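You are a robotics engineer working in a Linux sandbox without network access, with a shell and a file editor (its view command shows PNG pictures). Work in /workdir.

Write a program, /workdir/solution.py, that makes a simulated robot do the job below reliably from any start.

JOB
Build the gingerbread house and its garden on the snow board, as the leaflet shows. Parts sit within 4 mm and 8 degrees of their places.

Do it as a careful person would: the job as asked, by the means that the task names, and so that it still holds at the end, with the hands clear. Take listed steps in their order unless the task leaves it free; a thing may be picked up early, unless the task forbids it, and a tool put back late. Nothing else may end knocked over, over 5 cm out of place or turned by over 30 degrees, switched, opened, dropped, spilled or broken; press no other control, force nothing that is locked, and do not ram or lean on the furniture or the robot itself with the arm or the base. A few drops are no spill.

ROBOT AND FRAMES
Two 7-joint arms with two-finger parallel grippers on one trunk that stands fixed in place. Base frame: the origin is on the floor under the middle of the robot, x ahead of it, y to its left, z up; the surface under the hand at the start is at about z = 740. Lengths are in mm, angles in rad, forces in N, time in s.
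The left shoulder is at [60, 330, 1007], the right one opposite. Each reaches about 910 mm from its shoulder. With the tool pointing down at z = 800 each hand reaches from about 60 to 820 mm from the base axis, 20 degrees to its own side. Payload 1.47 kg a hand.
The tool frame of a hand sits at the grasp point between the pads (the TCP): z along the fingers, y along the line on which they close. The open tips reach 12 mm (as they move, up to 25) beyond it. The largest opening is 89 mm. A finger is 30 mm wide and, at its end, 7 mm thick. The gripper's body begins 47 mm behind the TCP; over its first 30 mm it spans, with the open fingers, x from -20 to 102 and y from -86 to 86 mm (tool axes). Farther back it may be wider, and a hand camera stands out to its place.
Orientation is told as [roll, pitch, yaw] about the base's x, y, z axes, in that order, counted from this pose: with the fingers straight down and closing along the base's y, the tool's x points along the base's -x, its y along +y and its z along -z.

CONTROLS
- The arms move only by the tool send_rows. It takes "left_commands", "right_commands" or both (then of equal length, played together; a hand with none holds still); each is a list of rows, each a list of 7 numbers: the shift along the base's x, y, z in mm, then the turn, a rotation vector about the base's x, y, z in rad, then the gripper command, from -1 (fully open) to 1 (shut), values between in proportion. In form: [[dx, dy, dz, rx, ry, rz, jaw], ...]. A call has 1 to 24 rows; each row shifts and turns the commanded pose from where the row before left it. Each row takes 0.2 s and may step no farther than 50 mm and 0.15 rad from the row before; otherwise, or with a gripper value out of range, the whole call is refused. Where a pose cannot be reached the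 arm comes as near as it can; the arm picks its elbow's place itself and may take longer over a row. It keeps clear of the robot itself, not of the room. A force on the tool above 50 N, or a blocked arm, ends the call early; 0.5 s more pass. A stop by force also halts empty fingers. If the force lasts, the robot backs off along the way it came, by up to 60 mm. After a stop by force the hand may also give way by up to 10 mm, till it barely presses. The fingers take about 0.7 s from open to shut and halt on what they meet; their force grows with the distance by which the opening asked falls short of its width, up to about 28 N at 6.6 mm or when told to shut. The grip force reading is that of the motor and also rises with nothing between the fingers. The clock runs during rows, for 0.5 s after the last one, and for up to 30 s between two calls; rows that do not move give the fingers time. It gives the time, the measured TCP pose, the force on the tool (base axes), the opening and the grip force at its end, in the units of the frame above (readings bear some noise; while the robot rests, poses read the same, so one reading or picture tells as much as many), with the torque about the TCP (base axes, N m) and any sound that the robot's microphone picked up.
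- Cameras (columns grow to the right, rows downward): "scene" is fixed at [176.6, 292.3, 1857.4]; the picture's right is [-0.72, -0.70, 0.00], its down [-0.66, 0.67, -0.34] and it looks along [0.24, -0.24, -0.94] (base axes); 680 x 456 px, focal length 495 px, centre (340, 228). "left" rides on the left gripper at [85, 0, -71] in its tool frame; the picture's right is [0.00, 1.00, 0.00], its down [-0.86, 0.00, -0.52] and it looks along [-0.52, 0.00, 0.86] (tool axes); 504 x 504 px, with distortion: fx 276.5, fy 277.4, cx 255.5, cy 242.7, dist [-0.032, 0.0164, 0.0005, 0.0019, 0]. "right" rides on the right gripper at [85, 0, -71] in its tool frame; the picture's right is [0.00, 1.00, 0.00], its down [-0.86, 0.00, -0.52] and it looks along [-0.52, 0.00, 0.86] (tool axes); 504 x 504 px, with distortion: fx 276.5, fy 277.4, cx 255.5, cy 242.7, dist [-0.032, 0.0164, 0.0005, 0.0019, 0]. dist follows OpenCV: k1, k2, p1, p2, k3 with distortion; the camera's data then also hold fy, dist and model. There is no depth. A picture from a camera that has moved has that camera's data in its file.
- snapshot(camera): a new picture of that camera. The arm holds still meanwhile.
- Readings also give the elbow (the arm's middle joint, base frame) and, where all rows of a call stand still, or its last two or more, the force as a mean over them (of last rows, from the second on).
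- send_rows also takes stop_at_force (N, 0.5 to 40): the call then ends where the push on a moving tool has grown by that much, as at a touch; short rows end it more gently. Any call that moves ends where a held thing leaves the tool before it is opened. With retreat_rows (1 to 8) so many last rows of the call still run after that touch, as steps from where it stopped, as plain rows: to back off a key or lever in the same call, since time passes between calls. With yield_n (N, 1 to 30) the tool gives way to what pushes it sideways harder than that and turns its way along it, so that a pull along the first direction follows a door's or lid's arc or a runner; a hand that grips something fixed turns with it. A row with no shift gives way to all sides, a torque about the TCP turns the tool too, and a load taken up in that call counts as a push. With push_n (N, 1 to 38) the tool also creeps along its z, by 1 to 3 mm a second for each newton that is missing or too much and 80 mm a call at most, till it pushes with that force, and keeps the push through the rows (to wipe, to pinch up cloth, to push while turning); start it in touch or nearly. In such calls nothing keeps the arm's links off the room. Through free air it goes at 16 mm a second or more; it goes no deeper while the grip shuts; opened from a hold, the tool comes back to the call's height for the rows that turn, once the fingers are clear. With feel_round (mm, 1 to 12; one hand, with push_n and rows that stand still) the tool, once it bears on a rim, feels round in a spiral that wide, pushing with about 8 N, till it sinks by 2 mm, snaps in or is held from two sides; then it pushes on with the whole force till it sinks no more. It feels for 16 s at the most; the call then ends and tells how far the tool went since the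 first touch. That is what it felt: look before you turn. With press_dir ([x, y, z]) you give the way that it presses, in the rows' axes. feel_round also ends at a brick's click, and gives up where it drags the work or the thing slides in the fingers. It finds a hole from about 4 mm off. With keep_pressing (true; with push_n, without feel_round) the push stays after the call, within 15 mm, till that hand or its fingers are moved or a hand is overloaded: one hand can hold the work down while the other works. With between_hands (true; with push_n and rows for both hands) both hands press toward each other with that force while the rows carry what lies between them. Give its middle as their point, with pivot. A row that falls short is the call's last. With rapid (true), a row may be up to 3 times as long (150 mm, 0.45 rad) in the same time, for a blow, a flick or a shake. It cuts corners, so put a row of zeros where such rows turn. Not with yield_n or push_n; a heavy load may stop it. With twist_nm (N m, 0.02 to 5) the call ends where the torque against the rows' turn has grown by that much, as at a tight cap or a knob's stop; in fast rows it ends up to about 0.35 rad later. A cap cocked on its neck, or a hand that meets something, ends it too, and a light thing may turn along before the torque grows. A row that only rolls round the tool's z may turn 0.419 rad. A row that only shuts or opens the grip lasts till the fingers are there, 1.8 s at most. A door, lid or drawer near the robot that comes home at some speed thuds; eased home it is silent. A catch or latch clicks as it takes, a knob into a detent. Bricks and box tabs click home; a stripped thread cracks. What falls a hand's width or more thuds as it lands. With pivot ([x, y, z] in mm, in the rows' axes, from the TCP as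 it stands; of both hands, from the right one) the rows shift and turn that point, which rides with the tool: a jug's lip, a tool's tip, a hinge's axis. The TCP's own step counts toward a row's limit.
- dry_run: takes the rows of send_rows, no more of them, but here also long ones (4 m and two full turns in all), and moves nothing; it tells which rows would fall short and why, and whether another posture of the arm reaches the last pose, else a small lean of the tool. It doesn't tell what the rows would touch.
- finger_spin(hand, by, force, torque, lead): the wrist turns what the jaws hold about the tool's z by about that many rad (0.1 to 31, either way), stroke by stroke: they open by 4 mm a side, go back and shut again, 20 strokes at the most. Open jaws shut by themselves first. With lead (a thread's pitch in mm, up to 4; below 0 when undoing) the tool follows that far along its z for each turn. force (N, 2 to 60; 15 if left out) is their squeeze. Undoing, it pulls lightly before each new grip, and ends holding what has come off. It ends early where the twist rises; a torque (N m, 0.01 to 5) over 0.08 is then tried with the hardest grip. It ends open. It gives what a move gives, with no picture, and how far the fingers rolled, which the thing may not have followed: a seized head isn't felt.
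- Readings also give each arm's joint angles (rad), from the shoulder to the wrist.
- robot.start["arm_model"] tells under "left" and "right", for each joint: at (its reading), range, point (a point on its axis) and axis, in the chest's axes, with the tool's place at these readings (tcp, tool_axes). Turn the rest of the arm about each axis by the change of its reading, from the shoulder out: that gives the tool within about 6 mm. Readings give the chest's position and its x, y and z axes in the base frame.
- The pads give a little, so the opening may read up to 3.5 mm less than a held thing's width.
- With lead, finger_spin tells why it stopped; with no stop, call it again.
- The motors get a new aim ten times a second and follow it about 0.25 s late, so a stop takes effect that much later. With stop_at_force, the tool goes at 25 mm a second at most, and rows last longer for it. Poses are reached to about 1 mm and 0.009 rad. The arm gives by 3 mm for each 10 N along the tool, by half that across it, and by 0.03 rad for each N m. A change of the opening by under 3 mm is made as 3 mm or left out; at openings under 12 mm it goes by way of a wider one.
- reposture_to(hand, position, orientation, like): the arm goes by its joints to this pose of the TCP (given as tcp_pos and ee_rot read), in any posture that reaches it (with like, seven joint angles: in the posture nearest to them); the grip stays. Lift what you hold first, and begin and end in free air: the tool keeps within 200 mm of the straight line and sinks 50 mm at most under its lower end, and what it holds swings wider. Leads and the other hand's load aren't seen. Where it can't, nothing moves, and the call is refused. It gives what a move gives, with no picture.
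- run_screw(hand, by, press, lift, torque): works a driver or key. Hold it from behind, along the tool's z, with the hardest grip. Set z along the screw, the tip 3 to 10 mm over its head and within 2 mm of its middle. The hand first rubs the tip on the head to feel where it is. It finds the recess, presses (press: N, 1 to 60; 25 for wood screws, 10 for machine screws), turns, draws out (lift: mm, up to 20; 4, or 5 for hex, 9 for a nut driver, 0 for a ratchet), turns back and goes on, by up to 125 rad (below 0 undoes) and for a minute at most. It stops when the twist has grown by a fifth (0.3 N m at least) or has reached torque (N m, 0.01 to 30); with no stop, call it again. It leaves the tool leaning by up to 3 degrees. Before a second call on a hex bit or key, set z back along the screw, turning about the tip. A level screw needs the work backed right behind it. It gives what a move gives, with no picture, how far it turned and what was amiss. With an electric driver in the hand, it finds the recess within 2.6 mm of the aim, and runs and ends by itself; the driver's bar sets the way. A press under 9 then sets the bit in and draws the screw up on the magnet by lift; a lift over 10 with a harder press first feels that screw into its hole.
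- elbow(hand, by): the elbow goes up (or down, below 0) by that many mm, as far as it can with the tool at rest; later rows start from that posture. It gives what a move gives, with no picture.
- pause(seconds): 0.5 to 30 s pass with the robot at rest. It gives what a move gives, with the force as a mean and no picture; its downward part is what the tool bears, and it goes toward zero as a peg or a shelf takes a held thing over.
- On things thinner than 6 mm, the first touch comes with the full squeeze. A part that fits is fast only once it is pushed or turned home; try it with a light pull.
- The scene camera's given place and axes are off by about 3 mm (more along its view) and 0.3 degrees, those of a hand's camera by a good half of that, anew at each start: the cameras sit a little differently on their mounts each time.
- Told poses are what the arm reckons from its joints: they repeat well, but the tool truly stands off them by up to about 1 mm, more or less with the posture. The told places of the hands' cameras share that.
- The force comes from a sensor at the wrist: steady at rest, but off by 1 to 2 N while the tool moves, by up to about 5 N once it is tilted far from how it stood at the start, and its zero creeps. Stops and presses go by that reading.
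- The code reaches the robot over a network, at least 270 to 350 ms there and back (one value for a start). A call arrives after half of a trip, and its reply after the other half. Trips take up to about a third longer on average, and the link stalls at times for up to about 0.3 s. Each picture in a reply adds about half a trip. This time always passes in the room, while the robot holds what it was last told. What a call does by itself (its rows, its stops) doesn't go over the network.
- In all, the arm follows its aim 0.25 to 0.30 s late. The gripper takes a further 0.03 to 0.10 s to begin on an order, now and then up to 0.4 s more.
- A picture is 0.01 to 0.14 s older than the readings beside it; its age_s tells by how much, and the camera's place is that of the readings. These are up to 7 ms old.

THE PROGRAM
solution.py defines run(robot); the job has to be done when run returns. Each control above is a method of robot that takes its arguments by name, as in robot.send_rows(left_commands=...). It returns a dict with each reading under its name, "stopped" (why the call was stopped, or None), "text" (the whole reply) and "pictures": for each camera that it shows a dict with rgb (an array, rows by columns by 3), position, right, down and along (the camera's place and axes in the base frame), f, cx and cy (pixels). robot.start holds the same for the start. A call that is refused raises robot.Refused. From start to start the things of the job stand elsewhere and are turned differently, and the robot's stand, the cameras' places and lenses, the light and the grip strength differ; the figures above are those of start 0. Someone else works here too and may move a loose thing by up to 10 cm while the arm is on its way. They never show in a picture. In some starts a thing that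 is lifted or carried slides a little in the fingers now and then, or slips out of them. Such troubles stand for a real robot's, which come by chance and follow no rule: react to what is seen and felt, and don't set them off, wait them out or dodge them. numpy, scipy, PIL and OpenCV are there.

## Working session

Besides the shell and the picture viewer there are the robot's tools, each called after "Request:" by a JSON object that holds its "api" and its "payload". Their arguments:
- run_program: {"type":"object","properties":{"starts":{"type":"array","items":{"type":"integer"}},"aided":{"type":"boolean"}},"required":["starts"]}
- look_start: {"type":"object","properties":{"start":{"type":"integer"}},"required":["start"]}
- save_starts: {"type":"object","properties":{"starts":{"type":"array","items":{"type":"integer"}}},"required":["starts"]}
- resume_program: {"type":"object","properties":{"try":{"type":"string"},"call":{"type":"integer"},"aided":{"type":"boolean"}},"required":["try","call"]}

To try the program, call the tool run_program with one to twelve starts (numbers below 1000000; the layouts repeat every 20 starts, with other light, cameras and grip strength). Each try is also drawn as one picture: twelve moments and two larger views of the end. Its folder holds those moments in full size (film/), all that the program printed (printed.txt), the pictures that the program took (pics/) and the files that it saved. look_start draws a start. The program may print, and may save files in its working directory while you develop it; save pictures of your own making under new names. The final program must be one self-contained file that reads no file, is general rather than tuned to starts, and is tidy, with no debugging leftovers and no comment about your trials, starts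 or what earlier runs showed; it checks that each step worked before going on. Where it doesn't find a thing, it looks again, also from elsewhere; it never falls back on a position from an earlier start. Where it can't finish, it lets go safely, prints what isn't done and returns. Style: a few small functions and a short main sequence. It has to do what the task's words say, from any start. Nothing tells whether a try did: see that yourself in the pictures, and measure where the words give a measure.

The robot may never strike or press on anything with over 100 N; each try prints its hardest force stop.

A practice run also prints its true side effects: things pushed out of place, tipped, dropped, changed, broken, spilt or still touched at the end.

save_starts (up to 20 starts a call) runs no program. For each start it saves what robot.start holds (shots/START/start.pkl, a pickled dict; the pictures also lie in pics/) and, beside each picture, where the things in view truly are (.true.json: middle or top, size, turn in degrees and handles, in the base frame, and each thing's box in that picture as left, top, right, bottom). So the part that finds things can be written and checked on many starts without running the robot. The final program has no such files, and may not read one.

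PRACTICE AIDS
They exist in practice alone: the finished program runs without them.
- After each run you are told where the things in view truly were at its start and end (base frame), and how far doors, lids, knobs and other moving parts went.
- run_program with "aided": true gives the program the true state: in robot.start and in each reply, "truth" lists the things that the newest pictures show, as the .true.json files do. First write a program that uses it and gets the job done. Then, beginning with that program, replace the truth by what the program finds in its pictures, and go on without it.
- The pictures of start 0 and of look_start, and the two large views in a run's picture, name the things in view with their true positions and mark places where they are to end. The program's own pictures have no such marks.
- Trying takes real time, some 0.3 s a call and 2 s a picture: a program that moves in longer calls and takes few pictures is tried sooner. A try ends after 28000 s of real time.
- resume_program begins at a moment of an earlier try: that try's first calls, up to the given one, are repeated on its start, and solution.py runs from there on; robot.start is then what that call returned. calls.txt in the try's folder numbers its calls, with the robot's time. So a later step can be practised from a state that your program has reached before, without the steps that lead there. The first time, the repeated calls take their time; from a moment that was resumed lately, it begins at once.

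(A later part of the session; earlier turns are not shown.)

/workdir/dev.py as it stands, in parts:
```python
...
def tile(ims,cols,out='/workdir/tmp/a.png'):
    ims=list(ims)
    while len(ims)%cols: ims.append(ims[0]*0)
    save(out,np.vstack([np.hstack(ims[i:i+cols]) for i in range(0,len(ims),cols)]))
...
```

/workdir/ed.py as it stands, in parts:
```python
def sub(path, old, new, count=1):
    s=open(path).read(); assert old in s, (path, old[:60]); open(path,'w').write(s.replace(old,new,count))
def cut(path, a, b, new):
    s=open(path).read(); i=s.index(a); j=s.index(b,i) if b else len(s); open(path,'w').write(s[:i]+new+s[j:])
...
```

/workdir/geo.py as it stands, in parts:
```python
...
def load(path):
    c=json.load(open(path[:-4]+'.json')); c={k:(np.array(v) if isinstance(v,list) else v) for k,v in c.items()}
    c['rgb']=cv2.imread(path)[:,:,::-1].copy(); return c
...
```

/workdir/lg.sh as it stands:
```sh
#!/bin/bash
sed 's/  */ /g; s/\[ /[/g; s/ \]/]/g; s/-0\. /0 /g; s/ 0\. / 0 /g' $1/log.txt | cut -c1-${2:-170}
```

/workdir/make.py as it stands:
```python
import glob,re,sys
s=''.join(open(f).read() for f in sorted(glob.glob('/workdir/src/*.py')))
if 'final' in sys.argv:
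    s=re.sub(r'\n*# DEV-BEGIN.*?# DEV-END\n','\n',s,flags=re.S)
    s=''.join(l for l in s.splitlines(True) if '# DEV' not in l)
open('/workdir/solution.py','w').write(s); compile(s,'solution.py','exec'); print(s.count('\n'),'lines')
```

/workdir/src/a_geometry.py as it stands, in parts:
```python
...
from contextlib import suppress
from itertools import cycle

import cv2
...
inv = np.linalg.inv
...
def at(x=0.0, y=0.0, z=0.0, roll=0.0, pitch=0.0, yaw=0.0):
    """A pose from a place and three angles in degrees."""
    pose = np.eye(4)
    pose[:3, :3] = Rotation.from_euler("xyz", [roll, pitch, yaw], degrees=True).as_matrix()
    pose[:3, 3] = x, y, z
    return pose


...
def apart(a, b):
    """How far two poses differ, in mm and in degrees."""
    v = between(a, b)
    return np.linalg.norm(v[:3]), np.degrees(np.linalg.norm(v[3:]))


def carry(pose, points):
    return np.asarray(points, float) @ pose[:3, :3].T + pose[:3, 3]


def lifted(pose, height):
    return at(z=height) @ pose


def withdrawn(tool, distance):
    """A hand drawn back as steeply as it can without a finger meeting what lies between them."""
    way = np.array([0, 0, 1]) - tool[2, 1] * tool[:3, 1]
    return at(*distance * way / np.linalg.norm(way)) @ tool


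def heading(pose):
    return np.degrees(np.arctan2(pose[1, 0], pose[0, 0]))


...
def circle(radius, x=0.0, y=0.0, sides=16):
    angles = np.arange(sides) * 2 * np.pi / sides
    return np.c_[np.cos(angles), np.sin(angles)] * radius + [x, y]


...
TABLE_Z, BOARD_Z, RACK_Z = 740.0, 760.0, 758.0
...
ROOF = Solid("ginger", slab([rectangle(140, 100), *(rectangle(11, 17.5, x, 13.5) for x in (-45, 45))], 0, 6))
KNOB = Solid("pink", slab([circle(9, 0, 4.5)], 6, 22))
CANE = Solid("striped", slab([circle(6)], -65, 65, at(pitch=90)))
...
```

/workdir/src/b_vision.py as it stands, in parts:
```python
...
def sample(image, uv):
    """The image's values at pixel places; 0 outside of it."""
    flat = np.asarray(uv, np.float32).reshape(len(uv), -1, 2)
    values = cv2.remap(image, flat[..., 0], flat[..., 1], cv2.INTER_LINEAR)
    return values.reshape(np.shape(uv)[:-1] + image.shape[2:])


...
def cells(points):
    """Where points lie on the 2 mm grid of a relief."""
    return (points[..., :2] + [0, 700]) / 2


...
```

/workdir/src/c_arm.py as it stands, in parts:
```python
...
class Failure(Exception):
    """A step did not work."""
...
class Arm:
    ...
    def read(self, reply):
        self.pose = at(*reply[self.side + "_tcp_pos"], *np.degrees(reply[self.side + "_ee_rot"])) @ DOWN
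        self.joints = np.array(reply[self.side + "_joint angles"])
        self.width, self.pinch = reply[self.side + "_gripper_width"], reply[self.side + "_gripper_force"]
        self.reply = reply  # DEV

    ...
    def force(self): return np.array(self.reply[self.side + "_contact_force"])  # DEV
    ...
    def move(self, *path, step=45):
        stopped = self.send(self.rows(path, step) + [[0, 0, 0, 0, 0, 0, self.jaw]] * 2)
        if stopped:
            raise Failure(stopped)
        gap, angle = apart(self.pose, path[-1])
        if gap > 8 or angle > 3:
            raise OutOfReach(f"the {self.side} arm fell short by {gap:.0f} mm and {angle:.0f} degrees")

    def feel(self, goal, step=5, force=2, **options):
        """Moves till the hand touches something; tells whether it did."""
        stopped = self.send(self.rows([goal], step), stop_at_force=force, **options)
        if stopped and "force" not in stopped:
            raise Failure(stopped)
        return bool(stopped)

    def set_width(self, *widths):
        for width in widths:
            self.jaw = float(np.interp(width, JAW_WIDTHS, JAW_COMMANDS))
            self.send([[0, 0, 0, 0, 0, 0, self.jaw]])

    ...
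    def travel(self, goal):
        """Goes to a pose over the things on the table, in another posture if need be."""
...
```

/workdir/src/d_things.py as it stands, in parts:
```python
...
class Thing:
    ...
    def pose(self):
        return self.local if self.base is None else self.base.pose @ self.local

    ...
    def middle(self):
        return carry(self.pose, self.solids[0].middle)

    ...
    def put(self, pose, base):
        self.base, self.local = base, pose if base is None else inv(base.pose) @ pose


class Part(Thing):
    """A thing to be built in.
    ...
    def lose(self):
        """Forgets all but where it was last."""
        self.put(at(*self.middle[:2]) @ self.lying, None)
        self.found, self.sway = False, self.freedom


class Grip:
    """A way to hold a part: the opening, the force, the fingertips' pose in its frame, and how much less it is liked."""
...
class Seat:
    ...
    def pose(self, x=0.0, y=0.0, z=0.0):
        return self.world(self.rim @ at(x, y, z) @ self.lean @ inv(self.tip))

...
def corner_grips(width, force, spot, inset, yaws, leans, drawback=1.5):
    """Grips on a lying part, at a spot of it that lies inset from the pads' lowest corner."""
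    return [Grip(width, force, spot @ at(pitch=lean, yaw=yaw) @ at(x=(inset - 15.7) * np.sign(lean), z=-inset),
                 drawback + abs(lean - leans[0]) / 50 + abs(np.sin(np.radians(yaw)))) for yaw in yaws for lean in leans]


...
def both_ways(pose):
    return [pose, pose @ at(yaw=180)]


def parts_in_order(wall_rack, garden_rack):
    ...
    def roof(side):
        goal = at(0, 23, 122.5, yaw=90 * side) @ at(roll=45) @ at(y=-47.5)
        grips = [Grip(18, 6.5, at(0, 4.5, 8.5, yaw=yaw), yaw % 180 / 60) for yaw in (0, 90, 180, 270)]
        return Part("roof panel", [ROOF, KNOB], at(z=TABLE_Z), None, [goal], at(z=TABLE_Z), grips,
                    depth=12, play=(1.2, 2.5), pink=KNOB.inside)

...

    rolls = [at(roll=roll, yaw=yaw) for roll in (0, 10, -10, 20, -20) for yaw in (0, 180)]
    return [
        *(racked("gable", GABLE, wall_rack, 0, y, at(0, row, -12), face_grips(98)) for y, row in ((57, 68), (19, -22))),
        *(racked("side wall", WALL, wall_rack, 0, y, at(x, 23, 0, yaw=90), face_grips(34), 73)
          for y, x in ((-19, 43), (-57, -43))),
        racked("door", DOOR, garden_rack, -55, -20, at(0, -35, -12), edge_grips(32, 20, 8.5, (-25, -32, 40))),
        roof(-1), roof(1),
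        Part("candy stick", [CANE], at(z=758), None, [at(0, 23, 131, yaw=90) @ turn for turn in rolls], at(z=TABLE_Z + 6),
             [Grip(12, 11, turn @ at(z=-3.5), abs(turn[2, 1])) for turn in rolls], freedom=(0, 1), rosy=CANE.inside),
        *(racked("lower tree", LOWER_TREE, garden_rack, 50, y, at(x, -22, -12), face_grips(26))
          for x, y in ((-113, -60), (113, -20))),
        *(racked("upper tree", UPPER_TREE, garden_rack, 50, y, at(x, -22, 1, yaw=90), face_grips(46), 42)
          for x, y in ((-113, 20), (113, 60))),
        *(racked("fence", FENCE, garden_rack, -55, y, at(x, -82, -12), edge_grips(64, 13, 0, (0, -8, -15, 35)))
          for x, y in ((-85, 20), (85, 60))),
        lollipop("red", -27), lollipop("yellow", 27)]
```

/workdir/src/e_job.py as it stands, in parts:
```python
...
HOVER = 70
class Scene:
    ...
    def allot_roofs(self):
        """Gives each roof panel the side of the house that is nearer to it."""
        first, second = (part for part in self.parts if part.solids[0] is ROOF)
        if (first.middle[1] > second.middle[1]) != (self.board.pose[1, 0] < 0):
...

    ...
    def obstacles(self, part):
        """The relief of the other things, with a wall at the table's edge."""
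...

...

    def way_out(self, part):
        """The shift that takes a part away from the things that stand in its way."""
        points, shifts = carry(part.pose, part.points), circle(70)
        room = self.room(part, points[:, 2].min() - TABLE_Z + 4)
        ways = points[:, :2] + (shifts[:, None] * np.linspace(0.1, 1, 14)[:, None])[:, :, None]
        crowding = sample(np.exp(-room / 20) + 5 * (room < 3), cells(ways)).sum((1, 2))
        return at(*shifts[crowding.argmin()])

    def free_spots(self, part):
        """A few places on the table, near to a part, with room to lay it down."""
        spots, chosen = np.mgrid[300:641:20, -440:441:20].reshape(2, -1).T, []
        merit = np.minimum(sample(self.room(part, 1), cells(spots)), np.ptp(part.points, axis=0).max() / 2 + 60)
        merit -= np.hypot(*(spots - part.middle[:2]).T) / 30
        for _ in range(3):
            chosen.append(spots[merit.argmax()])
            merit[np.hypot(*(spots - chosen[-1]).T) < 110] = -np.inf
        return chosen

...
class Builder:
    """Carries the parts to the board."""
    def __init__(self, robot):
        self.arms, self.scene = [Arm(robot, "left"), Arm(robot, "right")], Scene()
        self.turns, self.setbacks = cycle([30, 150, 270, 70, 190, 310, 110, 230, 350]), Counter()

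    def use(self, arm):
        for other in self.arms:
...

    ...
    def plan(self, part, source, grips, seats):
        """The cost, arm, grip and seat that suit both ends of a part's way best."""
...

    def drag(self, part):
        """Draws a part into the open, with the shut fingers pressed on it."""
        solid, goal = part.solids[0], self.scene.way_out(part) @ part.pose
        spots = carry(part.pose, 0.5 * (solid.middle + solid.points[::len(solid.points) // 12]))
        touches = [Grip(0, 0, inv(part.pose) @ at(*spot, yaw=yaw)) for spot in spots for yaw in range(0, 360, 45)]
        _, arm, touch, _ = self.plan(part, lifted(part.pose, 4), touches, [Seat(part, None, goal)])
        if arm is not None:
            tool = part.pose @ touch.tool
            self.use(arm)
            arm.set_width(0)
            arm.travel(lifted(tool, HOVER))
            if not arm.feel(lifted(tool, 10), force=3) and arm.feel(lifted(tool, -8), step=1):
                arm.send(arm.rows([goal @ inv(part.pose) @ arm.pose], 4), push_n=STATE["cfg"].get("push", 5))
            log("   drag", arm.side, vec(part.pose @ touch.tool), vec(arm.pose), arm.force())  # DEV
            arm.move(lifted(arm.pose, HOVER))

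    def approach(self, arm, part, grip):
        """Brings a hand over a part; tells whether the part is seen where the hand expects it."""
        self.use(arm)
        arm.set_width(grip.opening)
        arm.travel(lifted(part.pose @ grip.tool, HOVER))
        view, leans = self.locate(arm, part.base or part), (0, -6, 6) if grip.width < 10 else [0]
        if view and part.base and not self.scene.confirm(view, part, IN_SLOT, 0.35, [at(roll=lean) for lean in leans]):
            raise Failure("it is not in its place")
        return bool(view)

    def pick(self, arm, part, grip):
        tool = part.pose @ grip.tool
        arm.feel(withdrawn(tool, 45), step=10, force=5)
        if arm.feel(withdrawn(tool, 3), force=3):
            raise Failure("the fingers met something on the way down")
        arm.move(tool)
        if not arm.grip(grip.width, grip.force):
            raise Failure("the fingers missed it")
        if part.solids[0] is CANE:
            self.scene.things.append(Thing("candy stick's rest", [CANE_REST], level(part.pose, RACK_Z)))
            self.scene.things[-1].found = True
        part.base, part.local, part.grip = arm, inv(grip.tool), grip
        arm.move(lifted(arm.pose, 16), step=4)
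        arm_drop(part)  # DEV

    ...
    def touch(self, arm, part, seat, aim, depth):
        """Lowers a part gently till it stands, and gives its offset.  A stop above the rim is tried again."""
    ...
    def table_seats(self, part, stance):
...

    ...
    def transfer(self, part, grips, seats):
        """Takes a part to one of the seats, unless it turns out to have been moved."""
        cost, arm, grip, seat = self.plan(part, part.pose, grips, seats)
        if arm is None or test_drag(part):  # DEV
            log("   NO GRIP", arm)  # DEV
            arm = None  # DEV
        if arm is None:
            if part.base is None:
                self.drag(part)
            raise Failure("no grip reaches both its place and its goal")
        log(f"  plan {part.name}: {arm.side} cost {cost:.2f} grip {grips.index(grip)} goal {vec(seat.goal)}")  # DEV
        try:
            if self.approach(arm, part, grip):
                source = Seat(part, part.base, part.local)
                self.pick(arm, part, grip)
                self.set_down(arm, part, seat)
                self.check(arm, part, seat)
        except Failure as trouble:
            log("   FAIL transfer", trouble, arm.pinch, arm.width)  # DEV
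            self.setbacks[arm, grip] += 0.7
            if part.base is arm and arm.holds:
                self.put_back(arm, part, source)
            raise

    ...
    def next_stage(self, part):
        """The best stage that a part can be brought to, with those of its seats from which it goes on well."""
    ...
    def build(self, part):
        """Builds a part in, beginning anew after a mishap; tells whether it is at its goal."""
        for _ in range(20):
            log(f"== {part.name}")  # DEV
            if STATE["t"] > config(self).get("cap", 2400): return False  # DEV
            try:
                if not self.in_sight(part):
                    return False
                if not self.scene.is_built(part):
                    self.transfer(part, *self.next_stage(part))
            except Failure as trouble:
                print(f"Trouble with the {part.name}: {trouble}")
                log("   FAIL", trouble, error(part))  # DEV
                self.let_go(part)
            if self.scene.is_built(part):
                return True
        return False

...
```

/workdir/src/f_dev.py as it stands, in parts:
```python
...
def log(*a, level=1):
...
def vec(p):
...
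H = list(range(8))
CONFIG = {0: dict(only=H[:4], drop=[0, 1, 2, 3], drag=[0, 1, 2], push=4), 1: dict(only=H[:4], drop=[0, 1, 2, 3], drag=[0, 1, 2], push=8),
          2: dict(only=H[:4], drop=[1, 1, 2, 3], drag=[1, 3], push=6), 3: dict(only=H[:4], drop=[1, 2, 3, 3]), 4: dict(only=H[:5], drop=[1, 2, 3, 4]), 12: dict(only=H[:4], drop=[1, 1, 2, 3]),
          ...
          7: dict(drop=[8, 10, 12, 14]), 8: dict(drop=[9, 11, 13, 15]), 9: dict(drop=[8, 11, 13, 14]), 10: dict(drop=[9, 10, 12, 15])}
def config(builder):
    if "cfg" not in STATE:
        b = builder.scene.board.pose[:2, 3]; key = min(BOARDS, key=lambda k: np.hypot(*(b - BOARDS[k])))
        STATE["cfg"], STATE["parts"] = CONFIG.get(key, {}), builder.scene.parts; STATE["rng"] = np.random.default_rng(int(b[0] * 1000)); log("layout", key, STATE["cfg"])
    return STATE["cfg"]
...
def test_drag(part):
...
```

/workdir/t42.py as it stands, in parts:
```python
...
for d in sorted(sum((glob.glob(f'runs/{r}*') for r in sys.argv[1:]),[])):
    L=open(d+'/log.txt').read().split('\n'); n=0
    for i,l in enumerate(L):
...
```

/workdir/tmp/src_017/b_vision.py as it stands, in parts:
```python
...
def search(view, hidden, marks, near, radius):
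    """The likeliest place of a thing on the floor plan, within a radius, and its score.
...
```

```bash
cd /workdir && grep -n -A14 "^def sample\|^def cells\|^def relief\|^def unblocked" src/b_vision.py | head -80; cat t43.py; cat ed.py
```

```text
42:def sample(image, uv):
43-    """The image's values at pixel places; 0 outside of it."""
44-    flat = np.asarray(uv, np.float32).reshape(len(uv), -1, 2)
45-    values = cv2.remap(image, flat[..., 0], flat[..., 1], cv2.INTER_LINEAR)
46-    return values.reshape(np.shape(uv)[:-1] + image.shape[2:])
47-
48-
49-def widened(mask):
50-    return cv2.dilate(np.float32(mask), np.ones((7, 7)))
51-
52-
53-def before_lens(ring, near=10):
54-    """The part of a polygon, in camera axes, that lies in front of the camera."""
55-    ahead = ring[:, 2] > near
56-    if ahead.all():
--
207:def cells(points):
208-    """Where points lie on the 2 mm grid of a relief."""
209-    return (points[..., :2] + [0, 700]) / 2
210-
211-
212:def relief(things):
213-    """How high things stand over the table; a room with walls all round counts as solid."""
214-    heights = np.zeros((700, 550), np.float32)
215-    faces = [carry(t.pose, face[0]) for t in things for s in t.solids for face in s.faces]
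216-    for face in sorted(faces, key=lambda face: face[:, 2].mean()):
217-        cv2.fillPoly(heights, [cells(face).round().astype(np.int32)], face[:, 2].mean() - TABLE_Z)
218-    return np.where(binary_fill_holes(heights > 60) & (heights < 60), np.float32(70), heights)
219-
220-
221:def unblocked(heights, points, eye):
222-    """Whether points can be seen from an eye, over a relief."""
223-    rays = points[:, None] + (eye - points[:, None]) * np.linspace(0.04, 0.3, 20)[:, None]
224-    return (rays[..., 2] > TABLE_Z + sample(heights, cells(rays))).all(1)
225-
226-
227-def table_in(views):
228-    """Which cells of a relief lie between places where the views show the blue table."""
229-    y, x = np.mgrid[-700:700:2, 0:1100:2]
230-    blue = np.max([sample(view.maps["blue"], view.project(np.dstack([x, y, 0 * x + TABLE_Z]))) for view in views], 0)
231-    seen = np.argwhere(cv2.erode(blue, np.ones((11, 11))) > 0.5)[:, ::-1]
232-    return cv2.fillConvexPoly(np.zeros(x.shape, np.uint8), cv2.convexHull(np.int32(seen)), 1) > 0 if len(seen) else False
233-
234-
235-class Search:
from dev import *
import pickle
F=pickle.load(open('runs/026_start192/finds.pkl','rb'))[10]
sc=Scene()
for t,(n,p,b,f,sw) in zip(sc.things,F['things']):
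    t.found,t.sway=f,sw
    t.put(p,None if b is None else sc.things[b])
g=sc.parts[1]; g.put(at(396,124.5,761.4,90.2,0,108),None); g.found=True; sc.table=True
print(vec(sc.way_out(g)), sc.free_spots(g))
def sub(path, old, new, count=1):
    s=open(path).read(); assert old in s, (path, old[:60]); open(path,'w').write(s.replace(old,new,count))
def cut(path, a, b, new):
    s=open(path).read(); i=s.index(a); j=s.index(b,i) if b else len(s); open(path,'w').write(s[:i]+new+s[j:])
A,B,C,D,E,F='src/a_geometry.py','src/b_vision.py','src/c_arm.py','src/d_things.py','src/e_job.py','src/f_dev.py'
```

```bash
cd /workdir && cp -r src old/src_027 && cat > tmp/e1.py <<'EOF'
from ed import *
cut(E, "    def way_out(self, part):", "    def free_spots(self, part):", '''    def shoves(self, part):
        """Ways for the fingertips to push a part, each with its drawback, which is low if it gets free or topples.

        A roof panel is not to fall on its knob.
        """
        points, heights = carry(part.pose, part.points), self.obstacles(part)
        room, up = self.room(part, points[:, 2].min() - TABLE_Z + 6), (part.pose @ inv(part.lying))[:3, 2]
        for yaw in range(0, 360, 15):
            line = at(*part.middle[:2], yaw=yaw)
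            x, y, z = carry(inv(line), points).T
            start, top = x[np.abs(y) < 12].min() - 24, z[np.abs(y) < 12].max()
            steps, tipping = np.linspace(0, 1, 15)[:, None] * line[:3, 0], up @ line[:3, 0]
            floor = TABLE_Z + 2.5 + sample(heights, cells(carry(line, [start, 0, 0]) + 65 * steps)).max()
            crowding = sample(np.exp(-room / 20) + 5 * (room < 3), cells(points + 45 * steps[:, None])).mean()
            if floor < top + 2:
                yield (8 * crowding + (2 * tipping if part.solids[0] is ROOF else -abs(tipping)),
                       [line @ at(start + length, 0, max(floor, top - 15)) for length in (0, 32, 65)])

''')
cut(E, "    def drag(self, part):", "    def approach(self, arm, part, grip):", '''    def shove(self, part):
        """Pushes a part that cannot be taken as it is, with the shut fingers."""
        touches, self.misses = [Grip(0, 0, at(yaw=yaw)) for yaw in (0, 90, 180, 270)], 0
        options = [(drawback + self.cost(arm, part, touch, *way, opening=0), arm, way[0] @ touch.tool, way[-1] @ touch.tool)
                   for drawback, way in self.scene.shoves(part) for arm in self.arms for touch in touches]
        cost, arm, start, end = min(options, key=lambda option: option[0], default=[np.inf] * 4)
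        log("   shove", f"{cost:.2f}", *([arm.side, vec(start), vec(end)] if cost < np.inf else []))  # DEV
        if cost < np.inf:
            self.use(arm)
            arm.set_width(0)
            arm.travel(lifted(start, HOVER))
            if not arm.feel(start, force=3):
                arm.feel(end, step=2.5, force=3)
            log("   shoved", vec(arm.pose), arm.force())  # DEV
            arm.move(lifted(arm.pose, HOVER))
        part.lose()

''')
cut(E, '        """Takes a part to one of the seats, unless it turns out', '        log(f"  plan {part.name}', '''        """Takes a part to one of the seats, unless it turns out to have been moved or has to be pushed free first."""
        cost, arm, grip, seat = self.plan(part, part.pose, grips, seats)
        if arm is None or test_drag(part):  # DEV
            log("   NO GRIP", arm)  # DEV
            arm = None  # DEV
        if part.base is None and (arm is None or self.misses > 1):
            return self.shove(part)
        if arm is None:
            raise Failure("no grip reaches both its place and its goal")
''')
sub(E, '''        tool = part.pose @ grip.tool
        arm.feel(withdrawn(tool, 45)''', '''        tool, self.misses = part.pose @ grip.tool, self.misses + 1
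        arm.feel(withdrawn(tool, 45)''')
sub(E, "        part.base, part.local, part.grip = arm, inv(grip.tool), grip\n", "        part.base, part.local, part.grip, self.misses = arm, inv(grip.tool), grip, 0\n")
sub(E, "        self.turns, self.setbacks = cycle([30, 150, 270, 70, 190, 310, 110, 230, 350]), Counter()\n",
       "        self.turns, self.setbacks, self.misses = cycle([30, 150, 270, 70, 190, 310, 110, 230, 350]), Counter(), 0\n")
sub(D, '''        return Part("roof panel", [ROOF, KNOB], at(z=TABLE_Z), None, [goal], at(z=TABLE_Z), grips,
''', '''        turning = corner_grips(18, 6.5, at(0, 4.5, 17), 6, (0, 90, 180, 270), (35, -35))
        return Part("roof panel", [ROOF, KNOB], at(z=TABLE_Z), None, [goal], at(z=TABLE_Z), grips, turning,
''')
sub(D, '''for turn in rolls], freedom=(0, 1), rosy=CANE.inside),''', '''for turn in rolls],
             [Grip(12, 11, turn @ at(35, z=-3.5), 1.5) for turn in both_ways(at())], freedom=(0, 1), rosy=CANE.inside),''')
EOF
PYTHONPATH=. python3 tmp/e1.py && python3 make.py && cat dev.py | head -40
```

```text
1621 lines
import glob,json,os,pickle,sys,time
os.environ['NOLOG']='1'
import numpy as np, cv2
exec(compile(''.join(open(f).read() for f in sorted(glob.glob('/workdir/src/*.py'))),'/workdir/solution.py','exec'))
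from geo import load,save
def tile(ims,cols,out='/workdir/tmp/a.png'):
    ims=list(ims)
    while len(ims)%cols: ims.append(ims[0]*0)
    save(out,np.vstack([np.hstack(ims[i:i+cols]) for i in range(0,len(ims),cols)]))
class Fake:
    def __init__(s,n): s.start=pickle.load(open(f'/workdir/shots/{n%20}/start.pkl','rb'))
def layout(n):
    th={}
    for c in ['scene','left','right']:
        for t in json.load(open(f'/workdir/shots/{n%20}/pics/000_{c}.true.json'))['things']: th[(t['name'],tuple(t['centre']))]=t
    by={}
    for (k,c),t in sorted(th.items()): by.setdefault(k,[]).append(t)
    return by
def true_scene(n,scene):
    L=layout(n); b=L['snow board'][0]; scene.board.local=at(*b['centre'][:2],760,yaw=b['yaw'])
    def rack(name,names,local):
        ts=[t for k in names for t in L.get(k,[])]
        t=ts[0]; c=np.mean([t['centre'] for t in ts],0); return at(*c[:2],758,yaw=t['yaw'])@at(*(-np.array(local)))
    scene.things[1].local=rack('w',['gable wall'],(0,38)); scene.things[2].local=rack('g',['chocolate door panel'],(-55,-20))
    for p,t in zip([p for p in scene.parts if p.name=='roof panel'],L['roof panel']): p.local=at(*t['centre'][:2],740,yaw=t['yaw'])
    for p in scene.parts:
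        if 'lolli' in p.name:
            t=L[p.name][0]; p.local=at(*t['centre'][:2],751,yaw=t['yaw']-90)@at(x=16,pitch=78)
        if p.name=='candy stick': p.local=at(b['centre'][0]+175,b['centre'][1]+70,758,yaw=71+n*40)
    scene.things[3].local=at(b['centre'][0]+290,b['centre'][1]-200,740,yaw=-90)
    K=json.load(open('/workdir/known.json')).get(str(n%20))
    if K: scene.things[3].local=at(*K['leaflet']); scene.parts[7].local=at(*K['candy stick'])
    for t in scene.things: t.found=True
PAL=dict(blue=(60,110,220),white=(255,255,255),ginger=(150,70,10),wood=(230,180,100),green=(0,190,0),red=(255,0,0),yellow=(255,255,0),pink=(255,120,220))
def classes(v):
    im=sum(v.maps[k][...,None]*np.array(c) for k,c in PAL.items())+(v.maps['neutral']-v.maps['white'])[...,None]*90
    return im.clip(0,255).astype(np.uint8)[::-1,::-1]
def pics(d): return sorted((f for f in glob.glob(d+'/pics/*.png') if not f.split('/')[-1].startswith('000')),key=lambda f:int(f.split('/')[-1].split('_')[0]))
MOUNT=at(85,0,-71,-31.15,0,90)
def survey_views(d):
```

```bash
cd /workdir && cat > t44.py <<'EOF'
# offline: what the planner does in the recorded no-grip situations
from dev import *
import re
np.set_printoptions(precision=0, suppress=True)
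class R(Fake):
    Refused=ValueError
ims=[]
def draw(sc,part,ways):
    h=sc.obstacles(part); im=cv2.applyColorMap(np.uint8(np.clip(h*2.5,0,255)),cv2.COLORMAP_BONE)
    im=cv2.resize(im,None,fx=2,fy=2,interpolation=cv2.INTER_NEAREST)
    for p in carry(part.pose0,part.points): cv2.circle(im,(int(p[0]),int(p[1]+700)),1,(255,int(np.clip((p[2]-740)*3,0,255)),0),-1)
    for a,b in ways: cv2.arrowedLine(im,(int(a[0,3]),int(a[1,3]+700)),(int(b[0,3]),int(b[1,3]+700)),(0,255,0),2)
    x,y=carry(part.pose0,part.solids[0].middle)[:2].astype(int); return im[y+550:y+850,x-150:x+150][::-1].copy()
for d in sorted(glob.glob('runs/02[2-7]_*')):
    L=open(d+'/log.txt').read().split('\n'); k=-1; seen=set()
    try: FS=pickle.load(open(d+'/finds.pkl','rb'))
    except: continue
    for i,l in enumerate(L):
        if '   found ' in l: k+=1; last=l
        if ('NO GRIP None' in l) and 'None [' in last:
            F=FS[k]
            if F['index'] in seen: continue
            seen.add(F['index'])
            v=[float(x) for x in re.search(r'None \[(.*?)\]',last)[1].split()]
            b=Builder(R(int(d.split('start')[1]))); sc=b.scene
            for t,(n,p,bs,f,sw) in zip(sc.things,F['things']):
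                t.found,t.sway=f,sw
                t.put(p,None if bs is None else sc.things[bs])
            sc.allot_roofs()
            part=sc.things[F['index']]; part.put(at(*v),None); part.found=True; part.sway=part.freedom; part.pose0=part.pose
            sc.table=np.zeros((700,550),bool); sc.table[50:650,125:500]=True
            out=[];ways=[]
            for n in range(4):
                c=b.plan(part,part.pose,*b.next_stage(part))
                if c[1] is not None: out.append(f'grip {c[0]:.1f}'); break
                touches=[Grip(0,0,at(yaw=yaw)) for yaw in (0,90,180,270)]
                o=[(dr+b.cost(arm,part,t,*way,opening=0),dr,way) for dr,way in sc.shoves(part) for arm in b.arms for t in touches]
                c,dr,way=min(o,key=lambda o:o[0],default=[np.inf]*3)
                if c==np.inf: out.append('none'); break
                out.append(f'shove {c:.1f}/{dr:.1f} z{way[0][2,3]:.0f} h{heading(way[0]):.0f}'); ways.append((way[0],way[-1]))
                if abs((part.pose@inv(part.lying))[2,2])<0.9: break
                part.put(at(*way[0][:3,0]*48)@part.pose,None)
            print(d[5:],part.name,np.array(v),out,flush=True)
            im=draw(sc,part,ways); cv2.putText(im,d[5:]+' '+part.name,(3,15),0,.45,(255,80,80),1); ims.append(im)
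tile(ims,4)
EOF
export OMP_NUM_THREADS=1; time python3 t44.py 2>&1 | tail -30
```

```text
Still running in the background as job /tmp/bash_jobs.1000/532e89d3f3cd (pid 15707).
```

```bash
cd /workdir && ps aux | grep t44 | head -3; cat /tmp/bash_jobs.1000/532e89d3f3cd/stdout
```

```text
agent    15864  0.0  0.0   4320  2656 ?        S    03:25   0:00 grep t44
```

```bash
cd /workdir && kill 15710; sleep 1; cat /tmp/bash_jobs.1000/532e89d3f3cd/stdout | cut -c1-220
```

```text
023_start140 candy stick [ 894. -484.  762.   -0.  -15.  175.] ['none']
023_start142 door [413.  21. 777. 106.  14. 177.] ['none']
023_start157 red lollipop [ 502. -185.  750.    0.   78. -108.] ['shove 1.9/1.9 z760 h180', 'grip 1.7']
024_start163 roof panel [ 542.   13.  875.    0.   -4. -171.] ['grip 3.0']
024_start164 side wall [474.  73. 780.  85.  58.  90.] ['shove 47.2/47.2 z821 h-75']
024_start164 roof panel [ 471.   86.  862.    0.   47. -125.] ['grip 2.2']
024_start165 door [ 504.   12.  813.   90.   -0. -165.] ['none']
024_start165 roof panel [510.  59. 872.   0.   3.  -0.] ['grip 0.4']
024_start166 roof panel [ 472. -128.  802.   64.   -0.   -8.] ['shove 4.2/4.2 z835 h-105']
024_start168 upper tree [ 419.  213.  785.  178.  -72. -171.] ['shove 1.5/1.2 z797 h-150']
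024_start168 yellow lollipop [ 559.  149.  750. -180.   69.  116.] ['shove 12.5/11.7 z748 h-90']
024_start169 side wall [670. 283. 760.  90.   0. 109.] ['shove 0.6/0.5 z760 h-45', 'grip 2.1']
024_start170 fence [553. 223. 793. 150.  -1.  96.] ['shove -0.6/-0.7 z779 h15']
026_start189 yellow lollipop [ 759.  -95.  751. -180.   88. -144.] ['none']
026_start192 gable [396. 124. 761.  90.  -0. 108.] ['shove 1.6/1.0 z762 h-165', 'grip 3.0']
027_start204 gable [486. 227. 760.  89.  -1.   2.] ['shove 3.1/2.6 z762 h90', 'shove 0.4/0.4 z762 h180', 'grip 2.2']
```

```bash
cd /workdir && sed -i "s/runs\/02\[2-7\]_\*'))/runs\/027_start20[5-9]'))/" t44.py && export OMP_NUM_THREADS=1 && (python3 t44.py > tmp/t44.out 2>&1 &) ; ./lg.sh runs/026_start189 170 | sed -n '/== yellow/,$p' | grep -E "==|found|plan|FAIL|GRIP|drag|fit yellow" | head -20
```

```text
[1228.5 c547 p65] == yellow lollipop
[1228.5 c547 p65] NO GRIP None
[1228.5 c547 p65] FAIL no grip reaches both its place and its goal true: [3.5 -0.7 -0.] yaw -81 tilt 78/92
[1260.2 c549 p65] == yellow lollipop
[1294.6 c566 p68] found yellow lollipop None [757.5 -92.4 751. 0 77.9 47.] 0.83 true: [-0.6 -0.2 -0.7] yaw 87 tilt 78/78
[1294.6 c566 p68] plan yellow lollipop: right cost 2.09 grip 4 goal [460. -380. 751. 0 78. 180.]
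[1333.3 c571 p69] fit yellow lollipop d [0 -0.7 0 0.6 0 -0.1] share 0.81 n 169 true: [-0.5 0.3 -0.8] yaw 88 tilt 78/78
[1366.5 c585 p69] == yellow lollipop
[1366.5 c585 p69] plan yellow lollipop: right cost 2.70 grip 0 goal [27. -80. 32. 0 0. 60.]
[1382.2 c591 p70] fit yellow lollipop d [-0.6 -0.2 -3. 0.5 0 -0.1] share 0.75 n 191 true: [-0.2 1.1 1.3] yaw 87 tilt 78/78
[1440.7 c618 p73] fit yellow lollipop d [-0.2 -0.4 1.5 0.4 -0.2 0.] share 0.50 n 109 true: [1.8 -0.7 -2.] yaw 79 tilt 0/0
```

```bash
cd /workdir && cat > tmp/e2.py <<'EOF'
from ed import *
sub(E, '''        if arm is None or test_drag(part):  # DEV
            log("   NO GRIP", arm)  # DEV
            arm = None  # DEV
        if part.base is None and (arm is None or self.misses > 1):
''', '''        if arm is None: log("   NO GRIP", arm)  # DEV
        if test_drag(part): self.misses = 9  # DEV
        self.misses += 1
        if part.base is None and self.misses > (1 if arm is None else 3):
''')
sub(E, "        tool, self.misses = part.pose @ grip.tool, self.misses + 1\n", "        tool = part.pose @ grip.tool\n")
s=open(E).read().replace("self.misses = 9","self.tries = 9").replace("self.misses += 1","self.tries += 1").replace("and self.misses >","and self.tries >").replace("touches, self.misses","touches, self.tries").replace("part.grip, self.misses","part.grip, self.tries").replace("self.setbacks, self.misses","self.setbacks, self.tries"); open(E,'w').write(s)
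cut(F, "CONFIG = {", "def config(", '''CONFIG = {0: dict(only=H[:2], drop=[0, 1, 1], drag=[0, 1]), 1: dict(only=H[:4], drop=[1, 2, 3], drag=[1, 2, 3]),
          2: dict(only=H[:5], drop=[4, 4], drag=[4]), 3: dict(only=H, drop=[5, 6, 7], drag=[5, 7]), 4: dict(only=H, drop2=[5, 6], drop=[7, 7]),
          5: dict(only=H, drop=[5, 5, 6, 7]), 6: dict(only=[8, 9, 10, 11], drop=[8, 9, 10, 11], drag=[8, 10]),
          7: dict(only=[8, 9, 10, 11, 12, 13], drop=[10, 11, 12, 13], drag=[12]), 8: dict(only=[12, 13, 14, 15], drop=[12, 13, 14, 15], drag=[13, 14]),
          9: dict(only=[8, 9, 10, 11], drop=[10, 10, 11, 11]), 10: dict(only=[12, 13], drop=[12, 12, 13, 13]), 11: dict(only=H[:4], drop=[1, 1, 3, 3])}
''')
sub(E, '.get("cap", 2400)', '.get("cap", 1900)')
EOF
PYTHONPATH=. python3 tmp/e2.py && python3 make.py && grep -n "self.tries\|self.misses" src/e_job.py; sleep 200; cat tmp/t44.out | cut -c1-200
```

```text
1622 lines
236:        self.turns, self.setbacks, self.tries = cycle([30, 150, 270, 70, 190, 310, 110, 230, 350]), Counter(), 0
326:        touches, self.tries = [Grip(0, 0, at(yaw=yaw)) for yaw in (0, 90, 180, 270)], 0
362:        part.base, part.local, part.grip, self.tries = arm, inv(grip.tool), grip, 0
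506:        if test_drag(part): self.tries = 9  # DEV
507:        self.tries += 1
508:        if part.base is None and self.tries > (1 if arm is None else 3):
```

```bash
cd /workdir && sleep 420; cat tmp/t44.out | cut -c1-200; pgrep -f t44.py
```

```text
027_start205 door [ 442.   38.  762.   90.    0. -137.] ['shove 2.9/2.3 z762 h-90', 'shove 3.1/2.6 z762 h90', 'shove 2.9/2.3 z762 h-90', 'shove 3.1/2.6 z762 h90']
027_start205 roof panel [497. -24. 808.  69.  -2.   2.] ['grip 3.0']
027_start205 candy stick [627. 186. 752.   0.  -7. -20.] ['grip 0.1']
027_start206 door [542. -88. 769.  88.   4. 168.] ['none']
027_start206 roof panel [493.   8. 804.  64.   0. 172.] ['grip 2.8']
027_start208 upper tree [463. 203. 761.  91.   6.  87.] ['shove 14.2/14.0 z762 h165', 'grip 2.5']
027_start208 fence [ 627.   64.  782. -180.   -1.  -38.] ['shove -0.8/-0.8 z768 h45']
15904
```

```bash
cd /workdir && pkill -f t44.py; cat > tmp/e3.py <<'EOF'
from ed import *
cut(E, "        points, heights = carry(part.pose, part.points), self.obstacles(part)\n", "    def free_spots(self, part):", '''        points, heights = carry(part.pose, part.points), self.obstacles(part)
        low, tall = (self.room(part, points[:, 2].min() - TABLE_Z + height) for height in (6, 50))
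        crowded, up = np.exp(-low / 20) + np.exp(-tall / 60), (part.pose @ inv(part.lying))[:3, 2]
        for yaw, length in product(range(0, 360, 15), (45, 110)):
            line = at(*part.middle[:2], yaw=yaw)
            x, y, z = carry(inv(line), points).T
            start, top, tipping = x[np.abs(y) < 12].min() - 24, z[np.abs(y) < 12].max(), up @ line[:3, 0]
            way = np.linspace(0, length, 12)[:, None] * line[:3, 0]
            floor = TABLE_Z + 2.5 + sample(heights, cells(carry(line, [start + 15, 0, 0]) + way)).max()
            drawback = 40 * (sample(low, cells(points + way[:, None])) < 3).mean() + length / 100
            drawback += 6 * sample(crowded, cells(points + way[-1])).mean()
            if floor < top + 2:
                yield (drawback + (3 * tipping if part.solids[0] is ROOF else -1.5 * abs(tipping)),
                       [line @ at(start + s, 0, max(floor, top - 15)) for s in np.linspace(0, length + 15, 4)])

''')
sub(A, "from itertools import cycle\n", "from itertools import cycle, product\n")
sub('t44.py', "part.put(at(*way[0][:3,0]*48)@part.pose,None)", "part.put(at(*(way[-1]-way[0])[:3,3]-way[0][:3,0]*15)@part.pose,None)")
sub('t44.py', "h{heading(way[0]):.0f}'", "h{heading(way[0]):.0f} l{apart(way[0],way[-1])[0]:.0f}'")
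sub('t44.py', "glob.glob('runs/027_start20[5-9]')", "[g for a in sys.argv[2:] for g in glob.glob('runs/'+a)]")
sub('t44.py', "tile(ims,4)", "tile(ims,3,sys.argv[1])")
sub('t44.py', "c=b.plan(part,part.pose,*b.next_stage(part))", "c=b.plan(part,part.pose,part.grips+part.turning_grips,b.table_seats(part,part.lying))")
EOF
PYTHONPATH=. python3 tmp/e3.py && python3 make.py; export OMP_NUM_THREADS=1; (python3 t44.py tmp/a.png 027_start20[4589] > tmp/t44a.out 2>&1 &); timeout 550 python3 t44.py tmp/b.png 026_start192 024_start16[4689] 023_start157 > tmp/t44b.out 2>&1; sleep 20; cat tmp/t44a.out tmp/t44b.out | cut -c1-200
```

```text
1624 lines
027_start204 gable [486. 227. 760.  89.  -1.   2.] ['shove 4.4/3.9 z762 h90 l125', 'grip 2.8']
027_start205 door [ 442.   38.  762.   90.    0. -137.] ['shove 4.2/3.6 z762 h90 l125', 'grip 2.7']
027_start205 roof panel [497. -24. 808.  69.  -2.   2.] ['grip 3.0']
027_start205 candy stick [627. 186. 752.   0.  -7. -20.] ['grip 0.2']
027_start208 upper tree [463. 203. 761.  91.   6.  87.] ['shove 15.6/15.2 z762 h150 l60', 'grip 2.5']
027_start208 fence [ 627.   64.  782. -180.   -1.  -38.] ['shove -0.2/-0.3 z768 h60 l60']
027_start209 upper tree [ 559. -117.  787. -178.   72. -166.] ['shove 1.5/0.9 z787 h-75 l125']
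027_start209 fence [ 589. -149.  758.   94.   23.  -48.] ['shove 11.9/11.8 z763 h-120 l125', 'grip 2.3']
023_start157 red lollipop [ 502. -185.  750.    0.   78. -108.] ['shove 1.7/1.6 z760 h-120 l125', 'grip 1.7']
024_start164 side wall [474.  73. 780.  85.  58.  90.] ['shove 48.0/47.8 z821 h-90 l125']
024_start164 roof panel [ 471.   86.  862.    0.   47. -125.] ['grip 2.1']
024_start166 roof panel [ 472. -128.  802.   64.   -0.   -8.] ['grip 3.5']
024_start168 upper tree [ 419.  213.  785.  178.  -72. -171.] ['shove 5.8/5.5 z797 h-150 l60']
024_start168 yellow lollipop [ 559.  149.  750. -180.   69.  116.] ['shove 15.2/14.5 z748 h-90 l60']
024_start169 side wall [670. 283. 760.  90.   0. 109.] ['shove 0.9/0.9 z760 h90 l60', 'grip 2.1']
026_start192 gable [396. 124. 761.  90.  -0. 108.] ['shove 3.2/2.7 z762 h-165 l60', 'grip 3.1']
```

```bash
cd /workdir && python3 -c "
import cv2,numpy as np
a=cv2.imread('tmp/a.png');b=cv2.imread('tmp/b.png');print(a.shape,b.shape)
cv2.imwrite('tmp/c.png',np.hstack([a,b]) if a.shape==b.shape else np.vstack([a,b]))"
```

```text
(900, 900, 3) (900, 900, 3)
```

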